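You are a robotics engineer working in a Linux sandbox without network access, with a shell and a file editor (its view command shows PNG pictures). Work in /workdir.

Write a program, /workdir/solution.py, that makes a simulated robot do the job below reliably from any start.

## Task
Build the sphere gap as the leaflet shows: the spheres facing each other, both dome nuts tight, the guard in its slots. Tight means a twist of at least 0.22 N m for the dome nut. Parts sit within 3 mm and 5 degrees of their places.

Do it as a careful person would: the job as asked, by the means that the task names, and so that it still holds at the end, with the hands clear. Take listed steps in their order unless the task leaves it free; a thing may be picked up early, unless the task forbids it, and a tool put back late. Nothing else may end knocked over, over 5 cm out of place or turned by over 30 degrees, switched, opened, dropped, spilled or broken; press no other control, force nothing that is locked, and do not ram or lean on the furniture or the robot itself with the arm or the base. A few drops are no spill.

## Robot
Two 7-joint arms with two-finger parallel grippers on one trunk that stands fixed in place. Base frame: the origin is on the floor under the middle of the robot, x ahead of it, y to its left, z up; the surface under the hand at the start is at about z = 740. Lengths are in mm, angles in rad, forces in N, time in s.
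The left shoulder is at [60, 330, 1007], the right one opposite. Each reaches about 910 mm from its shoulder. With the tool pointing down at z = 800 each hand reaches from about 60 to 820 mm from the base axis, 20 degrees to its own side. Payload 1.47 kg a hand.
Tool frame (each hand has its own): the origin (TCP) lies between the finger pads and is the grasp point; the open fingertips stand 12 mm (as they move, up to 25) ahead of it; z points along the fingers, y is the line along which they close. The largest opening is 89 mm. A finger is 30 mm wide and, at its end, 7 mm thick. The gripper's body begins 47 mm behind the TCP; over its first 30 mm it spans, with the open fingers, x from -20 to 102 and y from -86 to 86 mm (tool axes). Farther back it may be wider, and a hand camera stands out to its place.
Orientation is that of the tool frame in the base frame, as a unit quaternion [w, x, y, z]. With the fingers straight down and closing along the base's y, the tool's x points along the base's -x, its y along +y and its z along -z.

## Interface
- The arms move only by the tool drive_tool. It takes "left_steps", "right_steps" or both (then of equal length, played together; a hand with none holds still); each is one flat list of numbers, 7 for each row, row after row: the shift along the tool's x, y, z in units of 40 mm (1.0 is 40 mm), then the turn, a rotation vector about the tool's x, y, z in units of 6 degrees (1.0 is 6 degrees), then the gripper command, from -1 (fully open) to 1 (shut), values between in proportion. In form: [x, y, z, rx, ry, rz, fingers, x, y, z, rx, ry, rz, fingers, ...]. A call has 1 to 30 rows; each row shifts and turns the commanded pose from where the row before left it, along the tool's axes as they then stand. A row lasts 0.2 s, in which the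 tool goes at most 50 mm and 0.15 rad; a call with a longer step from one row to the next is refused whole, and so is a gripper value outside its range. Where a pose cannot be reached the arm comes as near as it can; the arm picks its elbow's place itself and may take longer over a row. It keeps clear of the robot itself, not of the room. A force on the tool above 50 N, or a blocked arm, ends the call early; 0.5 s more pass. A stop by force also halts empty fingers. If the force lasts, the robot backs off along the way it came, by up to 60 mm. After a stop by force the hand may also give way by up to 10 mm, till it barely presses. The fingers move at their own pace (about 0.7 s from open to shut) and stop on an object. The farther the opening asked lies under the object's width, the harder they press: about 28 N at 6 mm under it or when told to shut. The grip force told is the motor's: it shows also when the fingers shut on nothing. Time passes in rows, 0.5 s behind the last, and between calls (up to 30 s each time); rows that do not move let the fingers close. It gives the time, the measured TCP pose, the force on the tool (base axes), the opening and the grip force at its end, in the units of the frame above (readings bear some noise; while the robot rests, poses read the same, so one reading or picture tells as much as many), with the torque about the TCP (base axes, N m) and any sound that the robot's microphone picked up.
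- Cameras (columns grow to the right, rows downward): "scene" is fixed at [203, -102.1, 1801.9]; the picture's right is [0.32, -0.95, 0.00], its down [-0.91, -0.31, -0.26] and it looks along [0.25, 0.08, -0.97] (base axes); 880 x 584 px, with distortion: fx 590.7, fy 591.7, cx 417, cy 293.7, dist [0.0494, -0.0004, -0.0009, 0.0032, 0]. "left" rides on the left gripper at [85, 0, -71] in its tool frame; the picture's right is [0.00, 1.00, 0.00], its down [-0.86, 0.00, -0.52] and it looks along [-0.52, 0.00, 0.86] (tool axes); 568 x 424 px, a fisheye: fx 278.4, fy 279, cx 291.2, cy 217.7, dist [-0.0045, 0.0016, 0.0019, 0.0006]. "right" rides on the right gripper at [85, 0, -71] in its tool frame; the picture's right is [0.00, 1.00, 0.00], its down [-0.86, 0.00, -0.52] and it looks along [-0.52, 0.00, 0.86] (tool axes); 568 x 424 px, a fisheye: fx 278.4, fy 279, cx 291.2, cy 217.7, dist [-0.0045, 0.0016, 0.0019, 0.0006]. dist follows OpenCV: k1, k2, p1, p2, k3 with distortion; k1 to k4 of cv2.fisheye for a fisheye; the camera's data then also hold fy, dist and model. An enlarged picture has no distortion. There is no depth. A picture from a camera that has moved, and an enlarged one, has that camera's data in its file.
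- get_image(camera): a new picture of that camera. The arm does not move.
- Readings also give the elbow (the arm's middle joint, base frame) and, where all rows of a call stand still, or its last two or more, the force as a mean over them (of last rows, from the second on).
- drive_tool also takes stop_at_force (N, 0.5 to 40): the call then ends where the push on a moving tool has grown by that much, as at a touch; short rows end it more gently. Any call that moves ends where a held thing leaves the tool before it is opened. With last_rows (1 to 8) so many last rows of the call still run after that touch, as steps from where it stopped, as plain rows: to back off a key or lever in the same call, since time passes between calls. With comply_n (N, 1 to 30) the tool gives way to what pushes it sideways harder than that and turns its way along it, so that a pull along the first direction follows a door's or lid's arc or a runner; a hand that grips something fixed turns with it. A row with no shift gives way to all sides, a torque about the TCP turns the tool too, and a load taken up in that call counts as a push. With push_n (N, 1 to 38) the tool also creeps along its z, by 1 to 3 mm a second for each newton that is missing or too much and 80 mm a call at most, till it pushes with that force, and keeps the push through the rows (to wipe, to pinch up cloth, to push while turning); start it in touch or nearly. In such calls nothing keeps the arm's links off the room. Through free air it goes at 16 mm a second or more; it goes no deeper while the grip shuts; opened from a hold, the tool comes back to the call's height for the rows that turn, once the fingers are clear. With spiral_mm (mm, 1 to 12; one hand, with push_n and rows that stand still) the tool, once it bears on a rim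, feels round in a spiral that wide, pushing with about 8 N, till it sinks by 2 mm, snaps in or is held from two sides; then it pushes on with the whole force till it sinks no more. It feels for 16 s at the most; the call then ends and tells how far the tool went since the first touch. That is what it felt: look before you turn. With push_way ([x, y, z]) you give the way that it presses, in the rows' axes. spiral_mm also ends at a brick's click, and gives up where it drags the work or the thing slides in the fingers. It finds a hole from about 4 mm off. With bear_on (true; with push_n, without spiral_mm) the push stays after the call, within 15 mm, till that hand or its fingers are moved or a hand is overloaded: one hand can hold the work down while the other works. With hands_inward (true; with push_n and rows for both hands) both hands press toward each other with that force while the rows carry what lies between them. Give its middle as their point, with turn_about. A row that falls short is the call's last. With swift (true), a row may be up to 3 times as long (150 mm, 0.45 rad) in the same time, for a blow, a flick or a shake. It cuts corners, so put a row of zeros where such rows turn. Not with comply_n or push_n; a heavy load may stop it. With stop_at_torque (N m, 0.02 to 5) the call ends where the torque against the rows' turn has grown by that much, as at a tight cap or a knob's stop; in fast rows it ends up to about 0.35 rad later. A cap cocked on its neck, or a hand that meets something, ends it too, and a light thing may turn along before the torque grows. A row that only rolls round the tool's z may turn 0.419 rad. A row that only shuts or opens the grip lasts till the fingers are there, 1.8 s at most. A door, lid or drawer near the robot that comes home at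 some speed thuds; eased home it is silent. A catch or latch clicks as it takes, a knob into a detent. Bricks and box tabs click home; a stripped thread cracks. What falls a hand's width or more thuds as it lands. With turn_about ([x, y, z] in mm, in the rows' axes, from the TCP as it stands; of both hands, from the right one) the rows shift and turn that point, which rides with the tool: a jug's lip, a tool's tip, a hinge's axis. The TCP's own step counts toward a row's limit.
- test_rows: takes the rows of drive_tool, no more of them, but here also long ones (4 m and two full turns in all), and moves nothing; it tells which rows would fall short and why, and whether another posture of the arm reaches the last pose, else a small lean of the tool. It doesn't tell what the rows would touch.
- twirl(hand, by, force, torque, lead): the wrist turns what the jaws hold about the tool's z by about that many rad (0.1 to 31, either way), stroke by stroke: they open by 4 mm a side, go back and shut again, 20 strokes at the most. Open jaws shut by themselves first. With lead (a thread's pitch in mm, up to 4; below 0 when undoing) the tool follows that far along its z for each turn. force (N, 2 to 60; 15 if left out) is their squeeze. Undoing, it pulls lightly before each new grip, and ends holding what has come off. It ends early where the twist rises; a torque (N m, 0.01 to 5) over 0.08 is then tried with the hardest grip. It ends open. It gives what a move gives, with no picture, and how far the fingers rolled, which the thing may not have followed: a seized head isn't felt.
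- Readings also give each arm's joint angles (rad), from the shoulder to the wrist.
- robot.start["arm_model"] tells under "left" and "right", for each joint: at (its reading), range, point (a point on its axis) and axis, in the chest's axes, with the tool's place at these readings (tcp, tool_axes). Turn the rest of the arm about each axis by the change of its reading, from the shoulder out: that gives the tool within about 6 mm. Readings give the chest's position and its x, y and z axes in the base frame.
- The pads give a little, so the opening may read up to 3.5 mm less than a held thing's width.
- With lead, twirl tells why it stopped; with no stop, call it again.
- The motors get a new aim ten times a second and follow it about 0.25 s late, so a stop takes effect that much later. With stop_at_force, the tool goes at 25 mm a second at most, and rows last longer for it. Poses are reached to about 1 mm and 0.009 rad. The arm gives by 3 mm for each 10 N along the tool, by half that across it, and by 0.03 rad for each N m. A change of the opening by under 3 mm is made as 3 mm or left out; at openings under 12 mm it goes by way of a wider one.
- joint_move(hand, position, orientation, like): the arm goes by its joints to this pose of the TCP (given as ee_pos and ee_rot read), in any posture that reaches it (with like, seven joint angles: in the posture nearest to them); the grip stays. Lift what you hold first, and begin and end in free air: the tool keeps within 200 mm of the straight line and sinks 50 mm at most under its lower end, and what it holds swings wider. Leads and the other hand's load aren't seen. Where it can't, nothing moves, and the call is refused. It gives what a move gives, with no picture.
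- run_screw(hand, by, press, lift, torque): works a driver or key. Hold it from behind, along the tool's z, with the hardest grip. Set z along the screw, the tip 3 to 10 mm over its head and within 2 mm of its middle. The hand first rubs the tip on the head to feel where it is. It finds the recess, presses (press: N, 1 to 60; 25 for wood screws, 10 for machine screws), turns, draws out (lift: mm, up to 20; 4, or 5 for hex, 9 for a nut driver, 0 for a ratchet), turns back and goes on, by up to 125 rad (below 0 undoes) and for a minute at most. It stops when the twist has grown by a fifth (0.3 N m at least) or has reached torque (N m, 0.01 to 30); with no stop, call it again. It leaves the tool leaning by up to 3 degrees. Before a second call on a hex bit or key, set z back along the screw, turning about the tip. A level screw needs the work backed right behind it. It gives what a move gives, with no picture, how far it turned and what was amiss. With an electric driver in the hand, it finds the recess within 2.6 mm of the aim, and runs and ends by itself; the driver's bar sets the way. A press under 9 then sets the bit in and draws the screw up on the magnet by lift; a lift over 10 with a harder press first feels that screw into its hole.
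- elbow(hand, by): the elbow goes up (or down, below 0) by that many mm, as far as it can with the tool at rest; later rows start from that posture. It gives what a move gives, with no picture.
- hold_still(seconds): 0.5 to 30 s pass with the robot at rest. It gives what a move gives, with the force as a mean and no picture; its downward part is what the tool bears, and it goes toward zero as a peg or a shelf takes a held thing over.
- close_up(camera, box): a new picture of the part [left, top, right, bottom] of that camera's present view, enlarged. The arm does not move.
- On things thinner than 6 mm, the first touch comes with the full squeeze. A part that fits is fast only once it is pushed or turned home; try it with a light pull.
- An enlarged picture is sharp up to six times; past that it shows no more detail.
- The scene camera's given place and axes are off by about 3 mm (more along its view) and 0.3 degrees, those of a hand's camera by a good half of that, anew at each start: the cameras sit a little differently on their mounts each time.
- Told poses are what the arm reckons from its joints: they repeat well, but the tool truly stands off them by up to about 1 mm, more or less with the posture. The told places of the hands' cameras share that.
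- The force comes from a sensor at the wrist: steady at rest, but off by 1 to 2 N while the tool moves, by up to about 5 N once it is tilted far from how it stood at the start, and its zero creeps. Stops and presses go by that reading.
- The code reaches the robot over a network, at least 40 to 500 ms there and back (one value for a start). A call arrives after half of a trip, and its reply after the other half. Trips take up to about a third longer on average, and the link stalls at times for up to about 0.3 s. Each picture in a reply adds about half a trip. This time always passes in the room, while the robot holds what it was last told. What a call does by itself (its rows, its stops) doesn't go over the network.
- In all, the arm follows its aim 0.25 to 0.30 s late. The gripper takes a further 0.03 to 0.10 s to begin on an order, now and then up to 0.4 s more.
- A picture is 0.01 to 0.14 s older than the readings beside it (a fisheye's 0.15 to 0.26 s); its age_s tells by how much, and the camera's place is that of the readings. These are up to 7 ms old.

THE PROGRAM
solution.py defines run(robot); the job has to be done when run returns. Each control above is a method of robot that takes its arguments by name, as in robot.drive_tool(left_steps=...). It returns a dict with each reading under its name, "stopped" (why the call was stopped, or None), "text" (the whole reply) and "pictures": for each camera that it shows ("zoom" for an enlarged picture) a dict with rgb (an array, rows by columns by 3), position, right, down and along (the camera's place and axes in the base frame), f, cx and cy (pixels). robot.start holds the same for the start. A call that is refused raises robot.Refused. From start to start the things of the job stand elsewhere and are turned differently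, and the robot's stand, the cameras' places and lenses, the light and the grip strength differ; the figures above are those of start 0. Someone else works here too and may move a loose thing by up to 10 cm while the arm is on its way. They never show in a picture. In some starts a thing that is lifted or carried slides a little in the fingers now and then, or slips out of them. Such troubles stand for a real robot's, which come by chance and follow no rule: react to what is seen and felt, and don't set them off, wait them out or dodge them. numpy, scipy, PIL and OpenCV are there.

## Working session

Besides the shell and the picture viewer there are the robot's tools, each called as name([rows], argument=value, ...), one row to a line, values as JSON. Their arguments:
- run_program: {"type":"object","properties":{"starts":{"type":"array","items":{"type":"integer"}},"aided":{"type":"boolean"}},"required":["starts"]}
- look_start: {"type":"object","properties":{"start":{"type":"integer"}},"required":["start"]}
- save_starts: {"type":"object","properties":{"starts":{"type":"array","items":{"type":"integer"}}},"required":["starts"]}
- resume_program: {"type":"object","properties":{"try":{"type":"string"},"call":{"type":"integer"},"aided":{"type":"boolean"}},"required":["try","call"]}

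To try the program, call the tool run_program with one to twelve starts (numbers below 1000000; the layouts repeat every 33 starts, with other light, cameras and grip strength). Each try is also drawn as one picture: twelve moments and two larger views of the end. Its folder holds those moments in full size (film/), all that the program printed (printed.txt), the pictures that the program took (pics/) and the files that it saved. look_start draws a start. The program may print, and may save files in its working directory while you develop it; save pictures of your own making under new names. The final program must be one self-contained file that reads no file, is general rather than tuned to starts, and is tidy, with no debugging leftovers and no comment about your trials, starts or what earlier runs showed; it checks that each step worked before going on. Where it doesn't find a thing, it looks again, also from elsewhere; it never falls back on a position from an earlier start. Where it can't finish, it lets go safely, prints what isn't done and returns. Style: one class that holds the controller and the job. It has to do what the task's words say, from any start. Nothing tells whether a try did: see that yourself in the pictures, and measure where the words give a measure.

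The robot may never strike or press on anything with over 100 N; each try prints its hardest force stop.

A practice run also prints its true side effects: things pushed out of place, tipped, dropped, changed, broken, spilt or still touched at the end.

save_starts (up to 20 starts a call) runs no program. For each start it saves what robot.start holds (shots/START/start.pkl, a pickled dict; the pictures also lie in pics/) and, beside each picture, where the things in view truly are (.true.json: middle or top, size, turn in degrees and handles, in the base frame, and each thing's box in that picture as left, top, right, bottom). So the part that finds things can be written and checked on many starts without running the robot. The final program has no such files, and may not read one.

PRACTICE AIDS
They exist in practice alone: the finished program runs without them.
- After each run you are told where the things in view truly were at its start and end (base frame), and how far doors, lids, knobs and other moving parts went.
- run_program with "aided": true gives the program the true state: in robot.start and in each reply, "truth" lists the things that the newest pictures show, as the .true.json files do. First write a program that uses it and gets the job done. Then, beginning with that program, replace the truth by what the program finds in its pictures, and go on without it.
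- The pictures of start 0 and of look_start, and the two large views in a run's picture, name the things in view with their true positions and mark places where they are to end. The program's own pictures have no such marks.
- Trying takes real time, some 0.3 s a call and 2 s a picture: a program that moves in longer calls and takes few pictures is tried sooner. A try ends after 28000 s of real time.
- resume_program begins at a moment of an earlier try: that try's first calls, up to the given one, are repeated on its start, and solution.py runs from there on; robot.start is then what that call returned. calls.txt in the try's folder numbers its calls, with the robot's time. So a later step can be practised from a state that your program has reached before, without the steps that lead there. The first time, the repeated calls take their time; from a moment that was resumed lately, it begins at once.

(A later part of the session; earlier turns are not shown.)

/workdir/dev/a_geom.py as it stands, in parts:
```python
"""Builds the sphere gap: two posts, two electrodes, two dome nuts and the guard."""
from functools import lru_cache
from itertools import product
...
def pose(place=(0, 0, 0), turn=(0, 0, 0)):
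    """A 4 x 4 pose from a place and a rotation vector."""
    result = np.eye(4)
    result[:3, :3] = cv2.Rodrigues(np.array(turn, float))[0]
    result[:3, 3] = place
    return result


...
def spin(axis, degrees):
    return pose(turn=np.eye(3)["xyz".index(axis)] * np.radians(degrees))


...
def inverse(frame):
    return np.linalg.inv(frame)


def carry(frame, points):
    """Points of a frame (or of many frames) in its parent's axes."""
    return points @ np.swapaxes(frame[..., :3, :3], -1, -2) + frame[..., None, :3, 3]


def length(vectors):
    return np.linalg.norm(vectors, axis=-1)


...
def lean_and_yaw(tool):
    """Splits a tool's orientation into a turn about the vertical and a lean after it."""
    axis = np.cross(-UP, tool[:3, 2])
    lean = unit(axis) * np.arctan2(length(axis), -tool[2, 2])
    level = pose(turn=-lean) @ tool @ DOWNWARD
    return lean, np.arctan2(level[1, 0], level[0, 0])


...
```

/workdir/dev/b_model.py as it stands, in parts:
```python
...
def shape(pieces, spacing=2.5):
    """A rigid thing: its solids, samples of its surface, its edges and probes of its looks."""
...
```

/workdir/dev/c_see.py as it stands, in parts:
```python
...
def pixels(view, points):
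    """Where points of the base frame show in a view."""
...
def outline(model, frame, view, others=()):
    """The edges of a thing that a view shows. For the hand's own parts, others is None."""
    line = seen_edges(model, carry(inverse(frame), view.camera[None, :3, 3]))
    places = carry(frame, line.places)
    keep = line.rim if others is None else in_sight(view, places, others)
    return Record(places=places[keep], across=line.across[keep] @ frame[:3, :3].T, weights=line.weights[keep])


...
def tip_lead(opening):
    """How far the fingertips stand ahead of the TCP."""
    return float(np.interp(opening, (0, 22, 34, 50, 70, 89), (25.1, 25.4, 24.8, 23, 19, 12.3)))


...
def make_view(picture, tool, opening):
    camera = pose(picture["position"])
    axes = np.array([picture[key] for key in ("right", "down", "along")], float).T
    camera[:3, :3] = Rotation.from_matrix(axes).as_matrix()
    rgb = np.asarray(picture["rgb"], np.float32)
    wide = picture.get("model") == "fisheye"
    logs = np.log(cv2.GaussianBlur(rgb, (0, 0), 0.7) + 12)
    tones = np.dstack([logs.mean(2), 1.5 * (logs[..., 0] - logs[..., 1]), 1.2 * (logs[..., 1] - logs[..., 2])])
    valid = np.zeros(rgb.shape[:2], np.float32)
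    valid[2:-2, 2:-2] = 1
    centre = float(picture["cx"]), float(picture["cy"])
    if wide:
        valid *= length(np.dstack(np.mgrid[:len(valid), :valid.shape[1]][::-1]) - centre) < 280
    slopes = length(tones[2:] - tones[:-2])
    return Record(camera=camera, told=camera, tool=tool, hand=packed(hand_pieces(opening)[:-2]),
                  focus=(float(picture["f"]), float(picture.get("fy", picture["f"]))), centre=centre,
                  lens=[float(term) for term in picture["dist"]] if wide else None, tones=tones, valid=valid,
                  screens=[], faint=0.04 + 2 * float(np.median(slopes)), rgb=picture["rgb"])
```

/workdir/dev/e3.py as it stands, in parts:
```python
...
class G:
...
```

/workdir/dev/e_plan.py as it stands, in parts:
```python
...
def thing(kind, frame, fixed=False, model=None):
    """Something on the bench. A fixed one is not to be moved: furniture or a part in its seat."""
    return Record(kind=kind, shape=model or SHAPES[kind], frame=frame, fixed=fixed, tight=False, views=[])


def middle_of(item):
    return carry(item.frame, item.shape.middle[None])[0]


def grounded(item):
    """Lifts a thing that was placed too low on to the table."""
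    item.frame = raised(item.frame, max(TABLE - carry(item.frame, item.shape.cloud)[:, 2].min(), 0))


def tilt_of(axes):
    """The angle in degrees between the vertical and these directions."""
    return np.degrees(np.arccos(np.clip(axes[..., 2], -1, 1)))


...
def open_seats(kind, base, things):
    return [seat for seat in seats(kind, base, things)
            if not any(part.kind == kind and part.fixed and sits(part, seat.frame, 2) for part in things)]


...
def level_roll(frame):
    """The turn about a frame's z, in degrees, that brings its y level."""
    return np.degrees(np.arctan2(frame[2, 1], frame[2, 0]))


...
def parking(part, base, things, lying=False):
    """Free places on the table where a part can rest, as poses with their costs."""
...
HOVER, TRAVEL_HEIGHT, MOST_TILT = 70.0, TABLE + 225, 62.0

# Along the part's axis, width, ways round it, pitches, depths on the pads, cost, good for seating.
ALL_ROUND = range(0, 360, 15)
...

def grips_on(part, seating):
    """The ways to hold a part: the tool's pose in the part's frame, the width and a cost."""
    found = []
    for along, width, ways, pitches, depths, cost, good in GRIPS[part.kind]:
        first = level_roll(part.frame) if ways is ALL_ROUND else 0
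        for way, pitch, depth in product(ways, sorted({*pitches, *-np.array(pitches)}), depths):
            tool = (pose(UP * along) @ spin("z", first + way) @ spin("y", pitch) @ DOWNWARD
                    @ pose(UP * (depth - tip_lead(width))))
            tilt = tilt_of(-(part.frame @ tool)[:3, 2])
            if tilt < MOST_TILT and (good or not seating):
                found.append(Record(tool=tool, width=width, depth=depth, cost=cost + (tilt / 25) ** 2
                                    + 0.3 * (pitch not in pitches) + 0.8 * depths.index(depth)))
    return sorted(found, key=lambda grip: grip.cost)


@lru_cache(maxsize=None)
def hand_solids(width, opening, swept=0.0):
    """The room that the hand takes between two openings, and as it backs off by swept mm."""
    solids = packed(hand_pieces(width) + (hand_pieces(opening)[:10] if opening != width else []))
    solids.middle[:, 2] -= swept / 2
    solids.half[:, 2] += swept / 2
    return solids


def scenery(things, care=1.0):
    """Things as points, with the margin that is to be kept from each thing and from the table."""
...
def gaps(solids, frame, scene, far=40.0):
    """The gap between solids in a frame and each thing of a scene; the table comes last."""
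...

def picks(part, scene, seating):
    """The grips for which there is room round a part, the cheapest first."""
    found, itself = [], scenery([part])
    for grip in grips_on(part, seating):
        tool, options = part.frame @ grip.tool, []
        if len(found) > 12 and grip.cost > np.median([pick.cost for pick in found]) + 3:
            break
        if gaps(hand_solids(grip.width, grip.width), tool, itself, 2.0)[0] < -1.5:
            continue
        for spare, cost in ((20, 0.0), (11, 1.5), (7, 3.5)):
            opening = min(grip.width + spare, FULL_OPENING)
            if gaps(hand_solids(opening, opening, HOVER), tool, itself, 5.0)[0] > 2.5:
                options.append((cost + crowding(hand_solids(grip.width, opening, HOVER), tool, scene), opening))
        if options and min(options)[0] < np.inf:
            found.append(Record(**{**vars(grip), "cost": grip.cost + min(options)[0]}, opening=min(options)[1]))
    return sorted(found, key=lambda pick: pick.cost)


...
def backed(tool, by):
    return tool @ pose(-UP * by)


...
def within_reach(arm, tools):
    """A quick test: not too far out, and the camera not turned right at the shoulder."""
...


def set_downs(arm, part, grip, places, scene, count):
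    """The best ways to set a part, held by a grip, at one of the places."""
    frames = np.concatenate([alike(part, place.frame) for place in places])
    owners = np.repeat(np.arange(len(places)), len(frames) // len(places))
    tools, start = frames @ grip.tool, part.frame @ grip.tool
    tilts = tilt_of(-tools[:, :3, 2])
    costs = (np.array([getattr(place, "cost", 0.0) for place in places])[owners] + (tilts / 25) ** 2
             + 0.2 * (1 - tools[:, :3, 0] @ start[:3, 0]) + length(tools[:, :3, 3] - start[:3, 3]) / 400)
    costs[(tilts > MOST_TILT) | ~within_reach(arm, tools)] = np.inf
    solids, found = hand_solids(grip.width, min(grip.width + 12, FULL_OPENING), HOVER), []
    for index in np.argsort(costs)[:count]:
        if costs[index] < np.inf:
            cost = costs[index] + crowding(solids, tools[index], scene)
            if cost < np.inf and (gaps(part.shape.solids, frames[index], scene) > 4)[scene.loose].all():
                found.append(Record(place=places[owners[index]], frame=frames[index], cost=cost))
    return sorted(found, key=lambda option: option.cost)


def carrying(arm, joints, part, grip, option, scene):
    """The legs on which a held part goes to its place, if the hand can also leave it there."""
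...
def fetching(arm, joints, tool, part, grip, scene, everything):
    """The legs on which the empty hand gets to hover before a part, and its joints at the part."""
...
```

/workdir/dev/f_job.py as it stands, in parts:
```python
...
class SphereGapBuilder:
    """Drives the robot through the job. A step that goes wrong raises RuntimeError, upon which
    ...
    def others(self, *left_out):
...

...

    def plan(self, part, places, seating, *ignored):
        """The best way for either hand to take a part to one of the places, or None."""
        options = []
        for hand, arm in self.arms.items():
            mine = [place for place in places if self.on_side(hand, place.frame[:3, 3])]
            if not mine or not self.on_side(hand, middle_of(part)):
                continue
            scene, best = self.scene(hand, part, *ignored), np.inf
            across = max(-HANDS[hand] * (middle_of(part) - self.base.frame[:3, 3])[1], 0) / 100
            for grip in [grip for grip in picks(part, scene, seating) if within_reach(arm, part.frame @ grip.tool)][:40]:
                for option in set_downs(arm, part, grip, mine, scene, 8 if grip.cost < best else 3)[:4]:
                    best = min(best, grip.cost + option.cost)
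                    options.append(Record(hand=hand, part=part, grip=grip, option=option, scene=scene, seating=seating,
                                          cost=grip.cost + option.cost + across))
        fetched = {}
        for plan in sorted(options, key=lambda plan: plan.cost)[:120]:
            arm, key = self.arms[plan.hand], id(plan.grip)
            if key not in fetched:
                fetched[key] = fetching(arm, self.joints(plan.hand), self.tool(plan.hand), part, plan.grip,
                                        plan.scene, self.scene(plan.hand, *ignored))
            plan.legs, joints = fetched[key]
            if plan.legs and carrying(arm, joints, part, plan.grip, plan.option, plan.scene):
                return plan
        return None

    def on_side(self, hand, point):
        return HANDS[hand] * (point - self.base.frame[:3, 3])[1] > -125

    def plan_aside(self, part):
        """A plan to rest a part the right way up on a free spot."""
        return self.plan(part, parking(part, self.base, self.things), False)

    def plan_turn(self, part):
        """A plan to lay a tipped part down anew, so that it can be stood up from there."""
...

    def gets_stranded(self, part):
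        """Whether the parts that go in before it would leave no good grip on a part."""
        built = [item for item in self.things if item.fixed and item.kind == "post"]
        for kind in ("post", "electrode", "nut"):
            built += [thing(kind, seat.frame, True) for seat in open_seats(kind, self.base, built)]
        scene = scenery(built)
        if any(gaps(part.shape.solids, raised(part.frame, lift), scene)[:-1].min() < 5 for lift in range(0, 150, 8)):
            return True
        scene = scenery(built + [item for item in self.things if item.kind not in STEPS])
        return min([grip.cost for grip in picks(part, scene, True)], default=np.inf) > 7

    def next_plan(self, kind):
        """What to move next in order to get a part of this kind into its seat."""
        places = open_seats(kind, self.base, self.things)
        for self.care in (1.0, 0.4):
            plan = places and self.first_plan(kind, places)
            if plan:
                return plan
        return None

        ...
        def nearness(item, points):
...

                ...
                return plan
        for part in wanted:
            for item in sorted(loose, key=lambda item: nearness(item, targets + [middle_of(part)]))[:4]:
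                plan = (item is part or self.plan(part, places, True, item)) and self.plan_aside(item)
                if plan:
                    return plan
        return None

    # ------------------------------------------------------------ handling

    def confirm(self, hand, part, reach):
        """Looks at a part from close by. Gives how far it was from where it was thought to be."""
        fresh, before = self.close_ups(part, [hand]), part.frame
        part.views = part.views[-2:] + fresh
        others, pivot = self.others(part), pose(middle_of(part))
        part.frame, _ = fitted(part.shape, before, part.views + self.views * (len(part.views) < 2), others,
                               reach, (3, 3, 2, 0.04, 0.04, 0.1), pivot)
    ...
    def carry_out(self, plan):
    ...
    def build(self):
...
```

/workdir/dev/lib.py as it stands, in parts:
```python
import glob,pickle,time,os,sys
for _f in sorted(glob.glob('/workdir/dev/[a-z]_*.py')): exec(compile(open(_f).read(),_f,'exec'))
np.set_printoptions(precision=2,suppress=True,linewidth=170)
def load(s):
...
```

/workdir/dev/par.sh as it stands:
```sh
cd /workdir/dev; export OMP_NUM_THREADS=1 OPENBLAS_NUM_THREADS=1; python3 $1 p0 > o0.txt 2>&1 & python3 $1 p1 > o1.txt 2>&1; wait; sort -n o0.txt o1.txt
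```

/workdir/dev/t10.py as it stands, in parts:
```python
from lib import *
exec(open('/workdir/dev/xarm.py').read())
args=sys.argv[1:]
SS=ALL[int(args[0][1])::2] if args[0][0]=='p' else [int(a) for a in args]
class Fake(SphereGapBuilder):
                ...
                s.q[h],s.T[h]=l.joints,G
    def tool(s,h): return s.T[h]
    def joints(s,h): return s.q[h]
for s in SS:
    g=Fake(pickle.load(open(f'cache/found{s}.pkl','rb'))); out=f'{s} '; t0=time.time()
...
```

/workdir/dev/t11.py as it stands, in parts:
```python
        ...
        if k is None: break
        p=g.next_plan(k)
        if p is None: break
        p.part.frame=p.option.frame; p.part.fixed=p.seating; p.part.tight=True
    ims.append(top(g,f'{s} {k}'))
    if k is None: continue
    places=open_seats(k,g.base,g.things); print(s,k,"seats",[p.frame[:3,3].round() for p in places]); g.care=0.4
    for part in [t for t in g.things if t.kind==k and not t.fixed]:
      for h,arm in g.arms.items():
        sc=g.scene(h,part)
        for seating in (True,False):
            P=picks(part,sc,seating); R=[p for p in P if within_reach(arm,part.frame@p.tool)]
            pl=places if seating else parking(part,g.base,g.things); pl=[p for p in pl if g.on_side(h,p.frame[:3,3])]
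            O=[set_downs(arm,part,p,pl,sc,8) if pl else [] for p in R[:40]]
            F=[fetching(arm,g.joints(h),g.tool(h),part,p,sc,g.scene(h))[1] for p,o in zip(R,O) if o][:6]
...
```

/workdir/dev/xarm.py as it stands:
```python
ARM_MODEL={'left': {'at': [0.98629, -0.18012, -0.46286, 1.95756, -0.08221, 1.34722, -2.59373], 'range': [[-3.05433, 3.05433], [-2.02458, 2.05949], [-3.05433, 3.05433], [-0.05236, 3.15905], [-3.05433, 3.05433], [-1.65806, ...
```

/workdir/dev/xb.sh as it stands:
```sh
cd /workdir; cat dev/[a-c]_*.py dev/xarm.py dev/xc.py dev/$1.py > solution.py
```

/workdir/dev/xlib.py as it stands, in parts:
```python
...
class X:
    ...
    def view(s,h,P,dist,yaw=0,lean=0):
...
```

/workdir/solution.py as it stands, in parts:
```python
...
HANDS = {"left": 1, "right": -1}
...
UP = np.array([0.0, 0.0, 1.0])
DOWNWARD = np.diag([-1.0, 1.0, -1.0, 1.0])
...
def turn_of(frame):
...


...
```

View /workdir/pics/a.png

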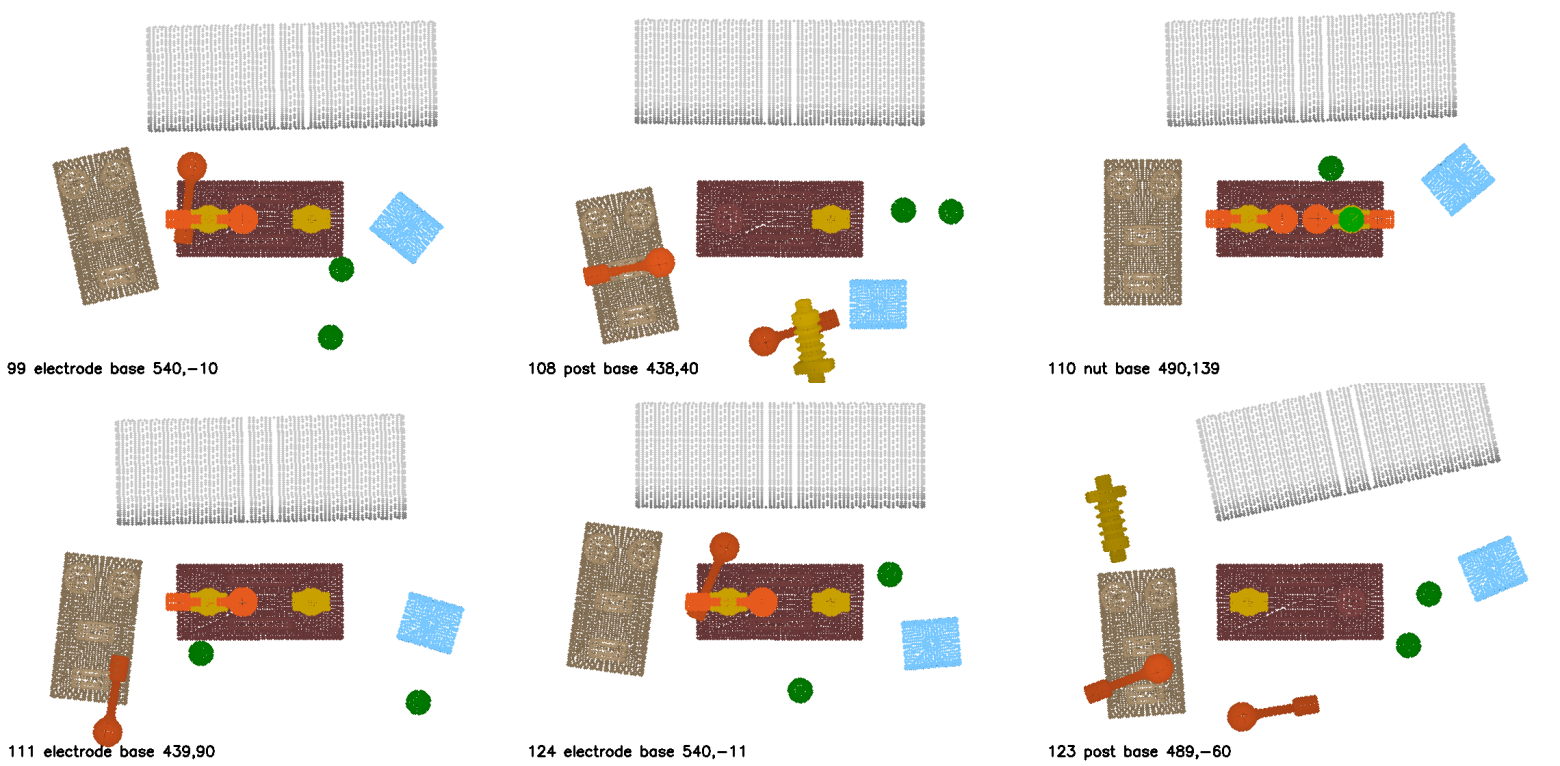

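```bash
cd /workdir/dev; python3 - <<'EOF'
s=open('e_plan.py').read()
a=s.index('# Along the part'); b=s.index('@lru_cache')
s=s[:a]+'''# Places along the part's axis, width, ways round it, pitches, depths on the pads, cost, good for seating.
ALL_ROUND = range(0, 360, 15)
GRIPS = {
    "post": [((98.5,), 24.0, (0, 180), (0, 15, 30, 45), (7.5,), 0.0, True),
             ((98.5,), 52.0, (90, 270), (0, 15, 30, 45), (9, 5), 1.5, True),
             ((68.8, 55.8), 37.6, ALL_ROUND, (45, 60, 90, 120), (9, 13, 6), 1.0, False)],
    "electrode": [((-45.0, -51.0), 23.6, ALL_ROUND, (-90, -75, -105, -60, -120), (9, 6, 4), 0.0, True),
                  ((2.0, 9.0, -11.0), 9.6, ALL_ROUND, (-90, -70, -110), (9, 6, 4), 1.5, False),
                  ((50.0,), 39.7, ALL_ROUND, (-90, -70, -110), (12,), 6.0, False)],
    "nut": [((9.5,), 33.4, ALL_ROUND, (0, 15, 30), (7, 3.5), 0.0, True),
            ((8.0,), 33.4, ALL_ROUND, (50, 90, 130), (6,), 1.0, False)],
    "guard": [((137.0,), 68.0, (0, 180), (0, 15, 30), (12,), 0.0, True),
              ((158.0,), 22.0, ALL_ROUND, (0, 25, 45, 90), (7,), 3.0, False)],
}


def grips_on(part, seating, upright):
    """The ways to hold a part: the tool's pose in the part's frame, the width and a cost."""
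    found = []
    for alongs, width, ways, pitches, depths, cost, good in GRIPS[part.kind]:
        first = level_roll(part.frame) if ways is ALL_ROUND else 0
        for along, way, pitch, depth in product(alongs, ways, sorted({*pitches, *-np.array(pitches)}), depths):
            tool = (pose(UP * along) @ spin("z", first + way) @ spin("y", pitch) @ DOWNWARD
                    @ pose(UP * (depth - tip_lead(width))))
            tilt = tilt_of(-(part.frame @ tool)[:3, 2])
            if max(tilt, upright * abs(pitch)) < MOST_TILT and (good or not seating):
                flaws = 0.3 * (pitch not in pitches) + 0.8 * depths.index(depth) + 1.2 * (along != alongs[0])
                found.append(Record(tool=tool, width=width, depth=depth, cost=cost + flaws + (tilt / 25) ** 2))
    return sorted(found, key=lambda grip: grip.cost)


'''+s[b:]
s=s.replace("def picks(part, scene, seating):","def picks(part, scene, seating, upright=False):").replace("grips_on(part, seating):\n        tool,","grips_on(part, seating, upright):\n        tool,")
open('e_plan.py','w').write(s)

s=open('f_job.py').read()
a=s.index('    def plan(self'); b=s.index('        fetched = {}')
s=s[:a]+'''    def plan(self, part, places, seating, *ignored):
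        """The best way for either hand to take a part to one of the places, or None."""
        options = []
        for hand, arm in self.arms.items():
            mine = [place for place in places if self.on_side(hand, place.frame[:3, 3])]
            if not mine or not self.on_side(hand, middle_of(part)):
                continue
            scene, best = self.scene(hand, part, *ignored), np.inf
            across = max(-HANDS[hand] * (middle_of(part) - self.base.frame[:3, 3])[1], 0) / 100
            grips = picks(part, scene, seating, tilt_of(mine[0].frame[:3, 2]) < 20)
            for grip in [grip for grip in grips if within_reach(arm, part.frame @ grip.tool)][:40]:
                for option in set_downs(arm, part, grip, mine, scene, 24 if grip.cost < best else 3):
                    best = min(best, grip.cost + option.cost)
                    options.append(Record(hand=hand, part=part, grip=grip, option=option, scene=scene, seating=seating,
                                          cost=grip.cost + option.cost + across))
'''+s[b:]
a=s.index('    def next_plan(self'); b=s.index('    # ------------------------------------------------------------ handling')
s=s[:a]+'''    def plan_rescue(self, kind, places, loose):
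        """Before the posts go in: a plan to clear away a part that they would hem in."""
        for part in loose:
            if kind == "post" != part.kind and nearness(part, places) < 100 and self.gets_stranded(part):
                yield self.plan_aside(part)

    def plan_progress(self, kind, places, loose):
        """Plans to seat a part or else to stand it up, to make room round it or to grip it anew."""
        wanted = [part for part in loose if part.kind == kind]
        for part in wanted:
            yield self.plan(part, places, True)
        for part in wanted:
            if kind != "electrode" and tilt_of(part.frame[:3, 2]) > 20:
                yield self.plan_aside(part) or self.plan_turn(part)
        for part in wanted:
            for other in sorted(loose, key=lambda other: nearness(other, places + [part]))[:4]:
                if other is part or self.plan(part, places, True, other):
                    yield self.plan_aside(other)

    def next_plan(self, kind):
        """What to move next in order to get a part of this kind into its seat."""
        places = open_seats(kind, self.base, self.things)
        loose = sorted((item for item in self.things if places and not item.fixed), key=lambda item: nearness(item, places))
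        for planner, self.care in product((self.plan_rescue, self.plan_progress), (1.0, 0.4)):
            for plan in filter(None, planner(kind, places, loose)):
                return plan
        raise RuntimeError(f"no {kind} can be brought to its seat")

'''+s[b:]
s=s.replace('''                continue
            plan = self.next_plan(step)
            if plan is None:
                raise RuntimeError(f"no {step} can be brought to its seat")
            self.carry_out(plan)
''','''            else:
                self.carry_out(self.next_plan(step))
''')
open('f_job.py','w').write(s)
s=open('e_plan.py').read()
s=s.replace('''def grounded(item):''','''def nearness(item, places):
    """How near a thing comes to any of the places, seen from above."""
    points = np.array([place.frame[:2, 3] for place in places])
    return length(carry(item.frame, item.shape.cloud)[:, None, :2] - points).min()


def grounded(item):''')
s=s.replace('''    for index in np.argsort(costs)[:count]:
        if costs[index] < np.inf:''','''    for index in np.argsort(costs)[:count]:
        if costs[index] < np.inf and len(found) < 4:''')
open('e_plan.py','w').write(s)
for f in ('t10.py','t11.py'):
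    s=open(f).read()
    s=s.replace("p=g.next_plan(k)\n","p=g.np(k)\n").replace("    def tool(s,h)","    def np(s,k):\n        try: return s.next_plan(k)\n        except RuntimeError: return None\n    def tool(s,h)").replace("P=picks(part,sc,seating)","P=picks(part,sc,seating,k!='electrode')").replace("sc,8) if pl","sc,24) if pl")
    open(f,'w').write(s)
EOF
export OMP_NUM_THREADS=1; (timeout 500 python3 t10.py 99 108 110 111 > o0.txt & timeout 500 python3 t10.py 121 124 123 130 > o1.txt; wait); cat o0.txt o1.txt
```

```text
99 *eR12w10 pL0 *pL5w38 pL7(45/45) eR2 *eL3w10 eL2 nR3 nR1 gR1  39s
108 pR0 *pR15(42/60)w38 pR1 eL2 eR5(19/15) nR3(15/15) nR1 gR0  28s
110 pR0 pL1 eL4(10/15) eL2 nR1 NO PLAN nut 47s
111 *eR3 pL0 pL1 eR2 *eL11(19/24)w40 eR2 nL3 nR1 gR1  35s
121 *eL4(19/4) *eL10w10 pR0 *pL7w38 *pL15(33/60)w38 pL1 eR2 eL2 nR1 nR2 gR1  38s
124 *eL9w10 pR0 pL1 eL2 eL3 nR3(15/15) nR1 gR1  32s
123 *eL3w10 pL0 *pL6w38 *pR11(30/60)w38 pR1 eL3 eL2 nR1 *gR2 nR3(15/15) gR1  52s
130 pL1 *pR12(24/60)w38 pL1 eR2 eL2 nL1 nR1 gR1  25s
```

```bash
cd /workdir/dev; cat > t12.py <<'EOF'
import sys; sys.argv=['x','110']
src=open('t10.py').read(); exec(src[:src.index('for s in SS:')])
g=Fake(pickle.load(open('cache/found110.pkl','rb')))
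part=[t for t in g.things if t.kind=='nut' and t.frame[0,3]>550][0]
print(g.gets_stranded(part), nearness(part,open_seats('post',g.base,g.things)))
built=[]
for kind in ("post", "electrode","nut"): built += [thing(kind, seat.frame, True) for seat in open_seats(kind, g.base, built)]
scene = scenery(built + [item for item in g.things if item.kind not in STEPS])
print([round(p.cost,1) for p in picks(part,scene,True)])
for h in HANDS:
    sc=g.scene(h,part); P=picks(part,sc,False,True); print(h,[round(p.cost,1) for p in P])
    pl=parking(part,g.base,g.things); print(len(pl),{tuple(p.frame[:2,3].round()) for p in pl})
print(g.plan_aside(part) is not None)
EOF
timeout 200 python3 t12.py
```

```text
True 63.223615255570536
[]
left []
180 {(np.float64(370.0), np.float64(-140.0)), (np.float64(350.0), np.float64(-80.0)), (np.float64(430.0), np.float64(-120.0)), (np.float64(390.0), np.float64(-80.0)), (np.float64(330.0), np.float64(-100.0)), (np.float64(370.0), np.float64(-100.0)), (np.float64(370.0), np.float64(-120.0)), (np.float64(410.0), np.float64(-100.0)), (np.float64(330.0), np.float64(-120.0)), (np.float64(350.0), np.float64(-60.0))}
right []
180 {(np.float64(370.0), np.float64(-140.0)), (np.float64(350.0), np.float64(-80.0)), (np.float64(430.0), np.float64(-120.0)), (np.float64(390.0), np.float64(-80.0)), (np.float64(330.0), np.float64(-100.0)), (np.float64(370.0), np.float64(-100.0)), (np.float64(370.0), np.float64(-120.0)), (np.float64(410.0), np.float64(-100.0)), (np.float64(330.0), np.float64(-120.0)), (np.float64(350.0), np.float64(-60.0))}
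False
```

```bash
cd /workdir/dev; cat >> t12.py <<'EOF'
sc=g.scene('right',part); print(part.frame[:3,3],g.base.frame[:3,3],[t.kind for t in g.others(part)])
R=[]
for gr in grips_on(part,True,True):
    T=part.frame@gr.tool; G=gaps(hand_solids(gr.width,gr.width+7,HOVER),T,sc); R.append(((G-sc.margins).min(),np.degrees(lean_and_yaw(T)[1]),tilt_of(-T[:3,2]),gr.depth,G.round(1)))
for r in sorted(R,key=lambda r:-r[0])[:8]: print(r)
EOF
timeout 200 python3 t12.py | tail -9
```

```text
[564.78  94.56 740.  ] [490.87 139.92 740.26] ['base', 'leaflet', 'holder', 'guard', 'post', 'post', 'electrode', 'electrode', 'nut']
(np.float64(-0.1324005126953125), np.float64(174.64302438015505), np.float64(0.007260349833031915), 7, array([ 1.9,  6.6, 40. , 40. , 40. , 35.9, 40. , 40. , 40. , 40. , 40. ,  2.5]))
(np.float64(-0.1324005126953125), np.float64(174.64302438015505), np.float64(0.007260349833031915), 3.5, array([ 1.9,  9.3, 40. , 40. , 40. , 35.9, 40. , 40. , 40. , 40. , 40. ,  6. ]))
(np.float64(-0.19030189514160156), np.float64(-5.356497701701822), np.float64(14.99371278196921), 3.5, array([ 1.8, 34. , 40. , 40. , 40. , 15.1, 40. , 40. , 40. , 40. , 40. ,  2. ]))
(np.float64(-1.9868431091308594), np.float64(174.64254645510715), np.float64(15.006288076411773), 3.5, array([ 0. , 40. , 40. , 40. , 40. , 10.8, 40. , 40. , 40. , 40. , 40. ,  2. ]))
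(np.float64(-1.9994659423828125), np.float64(9.643271768583793), np.float64(14.992987155637273), 3.5, array([ 0. , 33.4, 40. , 40. , 40. , 10.7, 40. , 40. , 40. , 40. , 40. ,  2. ]))
(np.float64(-2.2573299407958984), np.float64(-170.35697561984495), np.float64(0.007260349833031915), 7, array([-0.3,  6.8, 40. , 40. , 40. , 38.5, 40. , 40. , 40. , 40. , 40. ,  2.5]))
(np.float64(-2.2573299407958984), np.float64(-170.35697561984495), np.float64(0.007260349833031915), 3.5, array([-0.3,  9.5, 40. , 40. , 40. , 38.5, 40. , 40. , 40. , 40. , 40. ,  6. ]))
(np.float64(-2.900430551863792), np.float64(9.643271768583793), np.float64(14.992987155637273), 7, array([-0.3, 32.1, 40. , 40. , 40. ,  9.1, 40. , 40. , 40. , 40. , 40. , -1.4]))
```

```bash
cd /workdir/dev; python3 - <<'EOF'
s=open('e_plan.py').read()
s=s.replace('''    """The turn about a frame's z, in degrees, that brings its y level."""
    return np.degrees(np.arctan2(frame[2, 1], frame[2, 0]))''','''    """The turn about a frame's z, in degrees, that brings its y level or, if it is upright, square."""
    x, y = (0.02, 0, 1) @ frame[:3, :2]
    return np.degrees(np.arctan2(y, x))''')
s=s.replace('''    found = []
    for index, yaw in product(np.argsort(costs)[:30:3], range(0, 360, 20)):
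        frame = pose(spots[index]) @ spin("z", yaw) @ rest
        points = carry(frame, part.shape.cloud[::5])
        on_table = (np.abs(carry(inverse(base.frame), points)[:, :2] - (0, 40)) < (310, 160)).all()
        if on_table and outlines.query(points[:, :2])[0].min() > 20:
            found.append(Record(frame=frame, bearer=None, cost=costs[index]))
    return found
''','''    found = []
    for _ in range(14):
        best = costs.argmin()
        for yaw in range(0, 360, 20):
            frame = pose(spots[best]) @ spin("z", yaw) @ rest
            points = carry(frame, part.shape.cloud[::5])
            on_table = (np.abs(carry(inverse(base.frame), points)[:, :2] - (0, 40)) < (310, 160)).all()
            if on_table and outlines.query(points[:, :2])[0].min() > 20:
                found.append(Record(frame=frame, bearer=None, cost=costs[best]))
        costs[length(spots - spots[best]) < 50] = np.inf
    return found
''')
open('e_plan.py','w').write(s)
EOF
timeout 575 sh par.sh t10.py
```

```text
23 pL1 pL1 eL2 eL9(17/15) nR1 nR6(15/15) gR1  11s
99 *eR12w10 pL0 *pL5w38 pL7(45/45) eR3 *eL3w10 eL2 nR3 nR1 gR1  47s
100 *eR12(30/4)w10 pR0 pL1 eR2 *eL9(14/4)w10 eL2 nR1 nR4(15/15) gR1  34s
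101 pL0 pL1 eL2 *eL5(15/4)w10 eL3 nR1 *nR5(15/15) nR2 gR1  25s
102 pL1 pL1 eR4(15/1) eL2 nR1 nR5(15/15) gR1  21s
103 pL0 pL1 eR3(16/15) eL5 nL1 nR1 gR1  28s
104 *eL4 pL0 pL1 eL2 eR3 nR6(15/15) nR1 gR2(15/15)  26s
105 *eR6(24/11) pL0 pL1 eL2 eR3(11/15) nR1 nR2 gR1  23s
106 *nR6(15/15) pR0 pL1 eL2 eL3 nR1 nR1 gR2(15/15)  23s
107 pL0 pL1 eL2 *eR12(15/4)w10 eL3 nR5(15/15) nR2 gR0  34s
108 pR0 *pR15(42/60)w38 pR1 eL2 eR6(20/15) nR3(15/15) nR1 gR0  28s
109 pL0 pL1 eL3 eL3 nR3(15/15) nR1 gR1  23s
110 pR0 pL1 eL5(15/1) eL2 nR1 NO PLAN nut 47s
111 *eR3 pL0 pL1 eR2 *eL11(19/24)w40 eR2 nL2 nR1 gR1  33s
112 pL0 pL0 eL4(10/15) eL4(15/1) nR1 nR2 gR0  20s
113 *eL6w10 *eR7(19/4) pL1 pL1 eL2 eR3 nR1 nR1 gR1  31s
114 *eR3 *nR8 pL1 pL1 eR2 *eL7(21/16)w10 eL3 nR1 nR1 gR1  40s
115 pR0 pL0 eL2 *eL6w10 eL2 nR1 nR4(15/15) gR1  19s
116 *gR2 pL0 pL2(15/15) eL2 eL3(5/14) nR1 *gR1 *gR1 nR4(15/15) gR1  21s
117 pL2(30/15) pL1 eL2(19/1) eL2 nR1 nR2 gR1  11s
118 *eL6w10 *eL11(16/4)w10 pR0 pL1 eL2 eL3 nR2 nL1 gR1  43s
119 *eL4(14/11) pR0 pL1 eL2(4/15) eR2 nR1 nR2 gR1  20s
120 pL1 pL0 eL2 eL3 nR1 nR5(15/15) gR1  24s
121 *eL4(19/4) *eL10w10 pR0 *pL7w38 *pR13(30/60)w38 pR1 eL4(11/15) eL2 nR1 nR2 gR1  50s
123 *eL3w10 pL0 *pL6w38 *pR12(30/60)w38 pR1 eL3(22/15) eL2 nR1 *gR2 nR3(15/15) gR1  54s
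124 *eL9w10 pR0 pL1 eL2 eL3 nR3(15/15) nR1 gR1  33s
125 *eR3(16/4) pL0 pL1 eR2 eL3 nR1 nR3(15/15) gR1  22s
126 pL0 pL1 eL2 eL3 nR1 nR2 gR1  12s
127 *eL9(22/21)w10 pL0 pL1 eL2 eL3 nL1 nR1 gR1  24s
128 *eR8w10 pL1 pL1 eR2 *eR4w10 eL2 nL2 nR1 gR1  53s
129 *eL5w10 pL0 pL0 eL2 eL3 nR1 nR2 gR1  22s
130 pL1 *pR12(24/60)w38 pL1 eR2 eL2 nL1 nR1 gR1  25s
131 *eL4 pR1(15/15) pL1 eR4(23/15) eL3(4/14) nR1 nR3(15/15) gR2(15/15)  40s
```

```bash
cd /workdir/dev; cat > t12.py <<'EOF'
import sys; sys.argv=['x','110']
src=open('t10.py').read(); exec(src[:src.index('for s in SS:')])
g=Fake(pickle.load(open('cache/found110.pkl','rb')))
part=[t for t in g.things if t.kind=='nut' and t.frame[0,3]>550][0]
for g.care in (1,0.4):
  for h,arm in g.arms.items():
    sc=g.scene(h,part); P=picks(part,sc,False,True); pl=[p for p in parking(part,g.base,g.things) if g.on_side(h,p.frame[:3,3])]
    for p in P[:6]:
        T=part.frame@p.tool; O=set_downs(arm,part,p,pl,sc,24); legs,q=fetching(arm,g.joints(h),g.tool(h),part,p,sc,g.scene(h))
        l=leg(arm,g.joints(h),g.tool(h),backed(T,70))
        print(g.care,h,round(p.cost,1),'yaw %.0f tilt %.0f'%(np.degrees(lean_and_yaw(T)[1]),tilt_of(-T[:3,2])),within_reach(arm,T),len(O),'leg',l is not None,'fetch',q is not None,q is not None and [carrying(arm,q,part,p,o,sc) is not None for o in O], gaps(hand_solids(p.opening,89.),backed(T,70),g.scene(h)).round())
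EOF
timeout 200 python3 t12.py
```

```text
1 left 2.8 yaw -180 tilt 0 True 0 leg True fetch True [] [40. 40. 40. 40. 40. 40. 40. 40. 40. 40. 40. 40. 79.]
1 left 3.0 yaw 0 tilt 15 True 0 leg True fetch True [] [40. 40. 40. 40. 40. 40. 40. 40. 40. 40. 40. 40. 72.]
1 left 3.3 yaw -180 tilt 0 True 0 leg True fetch True [] [40. 40. 40. 40. 40. 40. 40. 40. 40. 40. 40. 40. 75.]
1 right 2.8 yaw -180 tilt 0 True 4 leg False fetch False False [40. 40. 40. 40. 40. 40. 40. 40. 40. 40. 40. 40. 79.]
1 right 3.0 yaw 0 tilt 15 True 4 leg False fetch False False [40. 40. 40. 40. 40. 40. 40. 40. 40. 40. 40. 40. 72.]
1 right 3.3 yaw -180 tilt 0 True 4 leg False fetch False False [40. 40. 40. 40. 40. 40. 40. 40. 40. 40. 40. 40. 75.]
0.4 left 0.0 yaw -180 tilt 0 True 0 leg True fetch True [] [40. 40. 40. 40. 40. 40. 40. 40. 40. 40. 40. 40. 75.]
0.4 left 0.8 yaw -180 tilt 0 True 0 leg True fetch True [] [40. 40. 40. 40. 40. 40. 40. 40. 40. 40. 40. 40. 79.]
0.4 left 1.2 yaw 0 tilt 15 True 0 leg True fetch True [] [40. 40. 40. 40. 40. 40. 40. 40. 40. 40. 40. 40. 72.]
0.4 left 1.3 yaw -180 tilt 15 True 0 leg True fetch True [] [40. 40. 40. 40. 40. 26. 40. 40. 40. 40. 40. 40. 72.]
0.4 right 0.0 yaw -180 tilt 0 True 4 leg False fetch False False [40. 40. 40. 40. 40. 40. 40. 40. 40. 40. 40. 40. 75.]
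0.4 right 0.8 yaw -180 tilt 0 True 4 leg False fetch False False [40. 40. 40. 40. 40. 40. 40. 40. 40. 40. 40. 40. 79.]
0.4 right 1.2 yaw 0 tilt 15 True 4 leg False fetch False False [40. 40. 40. 40. 40. 40. 40. 40. 40. 40. 40. 40. 72.]
0.4 right 1.3 yaw -180 tilt 15 True 4 leg False fetch False False [40. 40. 40. 40. 40. 26. 40. 40. 40. 40. 40. 40. 72.]
```

```bash
cd /workdir/dev; sed -i 's/\[1\] > -125$/[1] > -225/' f_job.py; grep -n "def on_side" -A2 f_job.py; export OMP_NUM_THREADS=1; (timeout 500 python3 t10.py 110 116 > o0.txt & timeout 500 python3 t10.py 101 118 > o1.txt; wait); cat o0.txt o1.txt
```

```text
222:    def on_side(self, hand, point):
223-        return HANDS[hand] * (point - self.base.frame[:3, 3])[1] > -225
224-
110 *nL7 pR0 pL1 eL5(15/1) eL2 nR1 *nR2 *nR2 *nR2 *nR2 *nR2 *nR2  141s
116 *gR2 pL0 pL2(15/15) eL2 eL3(5/14) nR1 *gR1 *gR1 nR4(15/15) gR1  28s
101 pL0 pL1 eL2 *eL5(15/4)w10 eL3 nR1 *nR5(15/15) nR2 gR1  38s
118 *eL6w10 *eL8(16/4)w10 pR0 pL1 eL2 eR2 nR2 nL1 gR1  54s
```

```bash
cd /workdir/dev; python3 - <<'EOF'
s=open('f_job.py').read()
a=s.index('    def plan_aside(self'); b=s.index('    def gets_stranded')
s=s[:a]+'''    def plan_aside(self, part, onward=lambda: True, lying=False):
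        """A plan to rest a part on a free spot, such that the onward plan can then be made."""
        places, kept = parking(part, self.base, self.things, lying), part.frame
        for _ in range(10):
            plan = self.plan(part, places, False)
            if plan is None:
                break
            part.frame = plan.option.frame
            fits, part.frame = onward(), kept
            if fits:
                return plan
            places = [place for place in places
                      if length((place.frame - plan.option.frame)[:3] @ (0, 0, 100, 1)) > 75]
        return None

'''+s[b:]
s=s.replace("yield self.plan_aside(part) or self.plan_turn(part)","yield self.plan_aside(part) or self.plan_aside(part, partial(self.plan_aside, part), lying=True)")
s=s.replace("                    yield self.plan_aside(other)","                    yield self.plan_aside(other, partial(self.plan, part, places, True))")
open('f_job.py','w').write(s)
s=open('a_geom.py').read()
s=s.replace("import lru_cache","import lru_cache, partial")
open('a_geom.py','w').write(s)
EOF
export OMP_NUM_THREADS=1; (timeout 500 python3 t10.py 110 116 99 > o0.txt & timeout 500 python3 t10.py 121 123 > o1.txt; wait); cat o0.txt o1.txt
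```

```text
110 *nL7 pR0 pL1 eL5(15/1) eL2 nR1 *nR2 nL1 gR2(15/15)  72s
116 *gR2 pL0 pL2(15/15) eL2 eL3(5/14) nR1 *gR2 nR4 gR1  26s
99 *eL11w10 pL0 *pL5w38 *pR13(33/60)w38 pL0 eR3 *eL3w10 eL2 nR3 nR1 gR1  70s
121 *eL4(19/4) *eL10w10 pR0 *pL7w38 *pR12(45/45)w38 pR1 eL4(11/15) eL2 nR1 nR2 gR1  66s
123 *eL3w10 pL0 *pL6w38 *pL13(30/60)w38 pR0 eL3(22/15) eL2 nR1 *gR2 nR3(15/15) gR1  68s
```

```bash
cd /workdir/dev; cat > build.py <<'EOF'
import glob,sys
src=''.join(open(f).read() for f in sorted(glob.glob('/workdir/dev/[a-z]_*.py')))
if 'final' in sys.argv:
    src=src.replace(', rgb=picture["rgb"])',')')
else:
    src+='\n'+open('/workdir/dev/xarm.py').read()+'\n'+open('/workdir/dev/hooks.py').read()
    for a in sys.argv[1:]: src+='\n'+open('/workdir/dev/'+a).read()
compile(src,'solution.py','exec'); open('/workdir/solution.py','w').write(src); print(len(src.splitlines()),'lines')
EOF
cat > hooks.py <<'EOF'
import time, pickle, traceback
np.set_printoptions(precision=1, suppress=True, linewidth=200)
G = Record(job=None, n=0, t0=time.time(), calls=0, fits=[])
def log(*a):
    with open('log.txt', 'a') as f:
        print('%4d %4.0f %4.0f' % (G.calls, G.job.state.get('t', 0) if G.job else 0, time.time() - G.t0), *a, file=f)
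def brief(item):
    return '%s%s%s t%.0f y%.0f' % (item.kind, '#' if item.fixed and item.kind in STEPS else '', middle_of(item), tilt_of(item.frame[:3, 2]),
        np.degrees(np.arctan2(*item.frame[1::-1, 2 if tilt_of(item.frame[:3, 2]) > 45 else 0])))
def overlay(view, items, size=420):
    s = size / max(view.rgb.shape)
    im = cv2.resize(np.ascontiguousarray(view.rgb), None, fx=s, fy=s, interpolation=cv2.INTER_AREA)
    for model, F, others, col in items:
        for p in (pixels(view, outline(model, F, view, others).places) + 0.5) * s - 0.5:
            cv2.circle(im, (int(p[0] * 16), int(p[1] * 16)), 10, col, -1, cv2.LINE_AA, 4)
    out = np.zeros((size, size, 3), np.uint8); out[:im.shape[0], :im.shape[1]] = im[:size, :size]
    return out
def save(tag, ims):
    if ims:
        G.n += 1; cv2.imwrite('ov%03d_%s.jpg' % (G.n, tag), np.hstack(ims)[:, :, ::-1]); return 'ov%03d' % G.n
_fitted = fitted
def fitted(model, frame, views, others=(), *a, **k):
    F, met = _fitted(model, frame, views, others, *a, **k)
    G.fits = G.fits[-5:] + [(model, frame, F, met, views, others)]
    return F, met
def show_fit(tag, i=-1):
    if len(G.fits) < -i: return ''
    model, F0, F, met, views, others = G.fits[i]
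    d = carry(F, model.middle[None])[0] - carry(F0, model.middle[None])[0]
    return '%s d%s r%s met %.2f n%d' % (save(tag, [overlay(v, [(model, F, others, (0, 255, 0))]) for v in views if v.lens is None][-3:]), d, np.degrees(turn_of(F @ inverse(F0))), met, len(views))
def wrap(name, after=None, before=None):
    plain = getattr(SphereGapBuilder, name)
    def hooked(self, *a, **k):
        G.job = self
        if before: before(self, *a, **k)
        try:
            r = plain(self, *a, **k)
        except RuntimeError as e:
            if after and not getattr(e, 'seen', 0):
                e.seen = 1; log('TROUBLE in', name, e, show_fit('trouble'))
            raise
        if after: after(self, r, *a, **k)
        return r
    setattr(SphereGapBuilder, name, hooked)
def a_call(s, r, name, **k):
    G.calls += 1
    if r.get('stopped') and not ('stop_at_force' in k or 'stop_at_torque' in k): log('STOP', name, r['stopped'])
wrap('call', a_call)
def a_survey(s, r):
    log('survey', '; '.join(brief(t) for t in s.things))
    V = s.views[-8:]; items = [(t.shape, t.frame, (), (0, 255, 0)) for t in s.things]
    G.n += 1; cv2.imwrite('ov%03d_survey.jpg' % G.n, np.vstack([np.hstack([overlay(v, items, 568)[:424] for v in V[i:i + 2]]) for i in (0, 4)])[:, :, ::-1])
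wrap('survey', a_survey)
wrap('find_base', lambda s, r: log('base', s.base.frame[:3, 3], {h: (m[:3, 3], np.degrees(turn_of(m)).round(2).tolist()) for h, m in s.mounts.items()}))
def a_plan(s, p, kind):
    T, U = p.part.frame @ p.grip.tool, p.option.frame @ p.grip.tool
    log('PLAN', 'seat' if p.seating else 'PARK', p.hand, brief(p.part), '->', p.option.frame[:3, 3], 'cost %.1f care %.1f w%.0f open %.0f depth %.0f' % (p.cost, s.care, p.grip.width, p.grip.opening, p.grip.depth),
        'tilt %.0f/%.0f yaw %.0f/%.0f' % (tilt_of(-T[:3, 2]), tilt_of(-U[:3, 2]), np.degrees(lean_and_yaw(T)[1]), np.degrees(lean_and_yaw(U)[1])))
wrap('next_plan', a_plan)
wrap('confirm', lambda s, r, *a: log(' confirm %.1f' % r, show_fit('confirm', -2), 'fresh %.2f' % G.fits[-1][3]))
wrap('pick', lambda s, r, p: log(' pick', r, 'width', s.width(p.hand), s.state[p.hand + '_force']))
wrap('carry_to', lambda s, r, o: None)
wrap('sight_load', lambda s, r, b: log(' sight %.1f' % r, show_fit('load'), 'w', s.width(s.load.hand)))
wrap('lower', lambda s, r, *a: log(' lower %.1f' % r, s.state[s.load.hand + '_force'], s.state['stopped']))
wrap('insert', lambda s, r, o: None)
wrap('put_down', lambda s, r, o: None)
wrap('let_go', lambda s, r: None)
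wrap('withdraw', lambda s, r, h: None)
wrap('check_seated', lambda s, r, h, p, pl: log(' seated', brief(p), show_fit('seated')))
wrap('roll', lambda s, r, h, d, *a, **k: log('  roll %.1f' % d, 'yaw %.1f z %.1f' % (np.degrees(lean_and_yaw(s.tool(h))[1]), s.tool(h)[2, 3]), 'w', s.width(h), s.state[h + '_force'], s.state[h + '_wrist_torque'], r))
wrap('tighten', lambda s, r, n: log(' tightened', n.tight))
wrap('free_hands', lambda s, r: None)
def run(robot):
    robot.start.setdefault('arm_model', ARM_MODEL)
    try:
        SphereGapBuilder(robot).build()
    except Exception:
        log(traceback.format_exc()); raise
    log('END')
EOF
python3 build.py
```

```text
1642 lines
```

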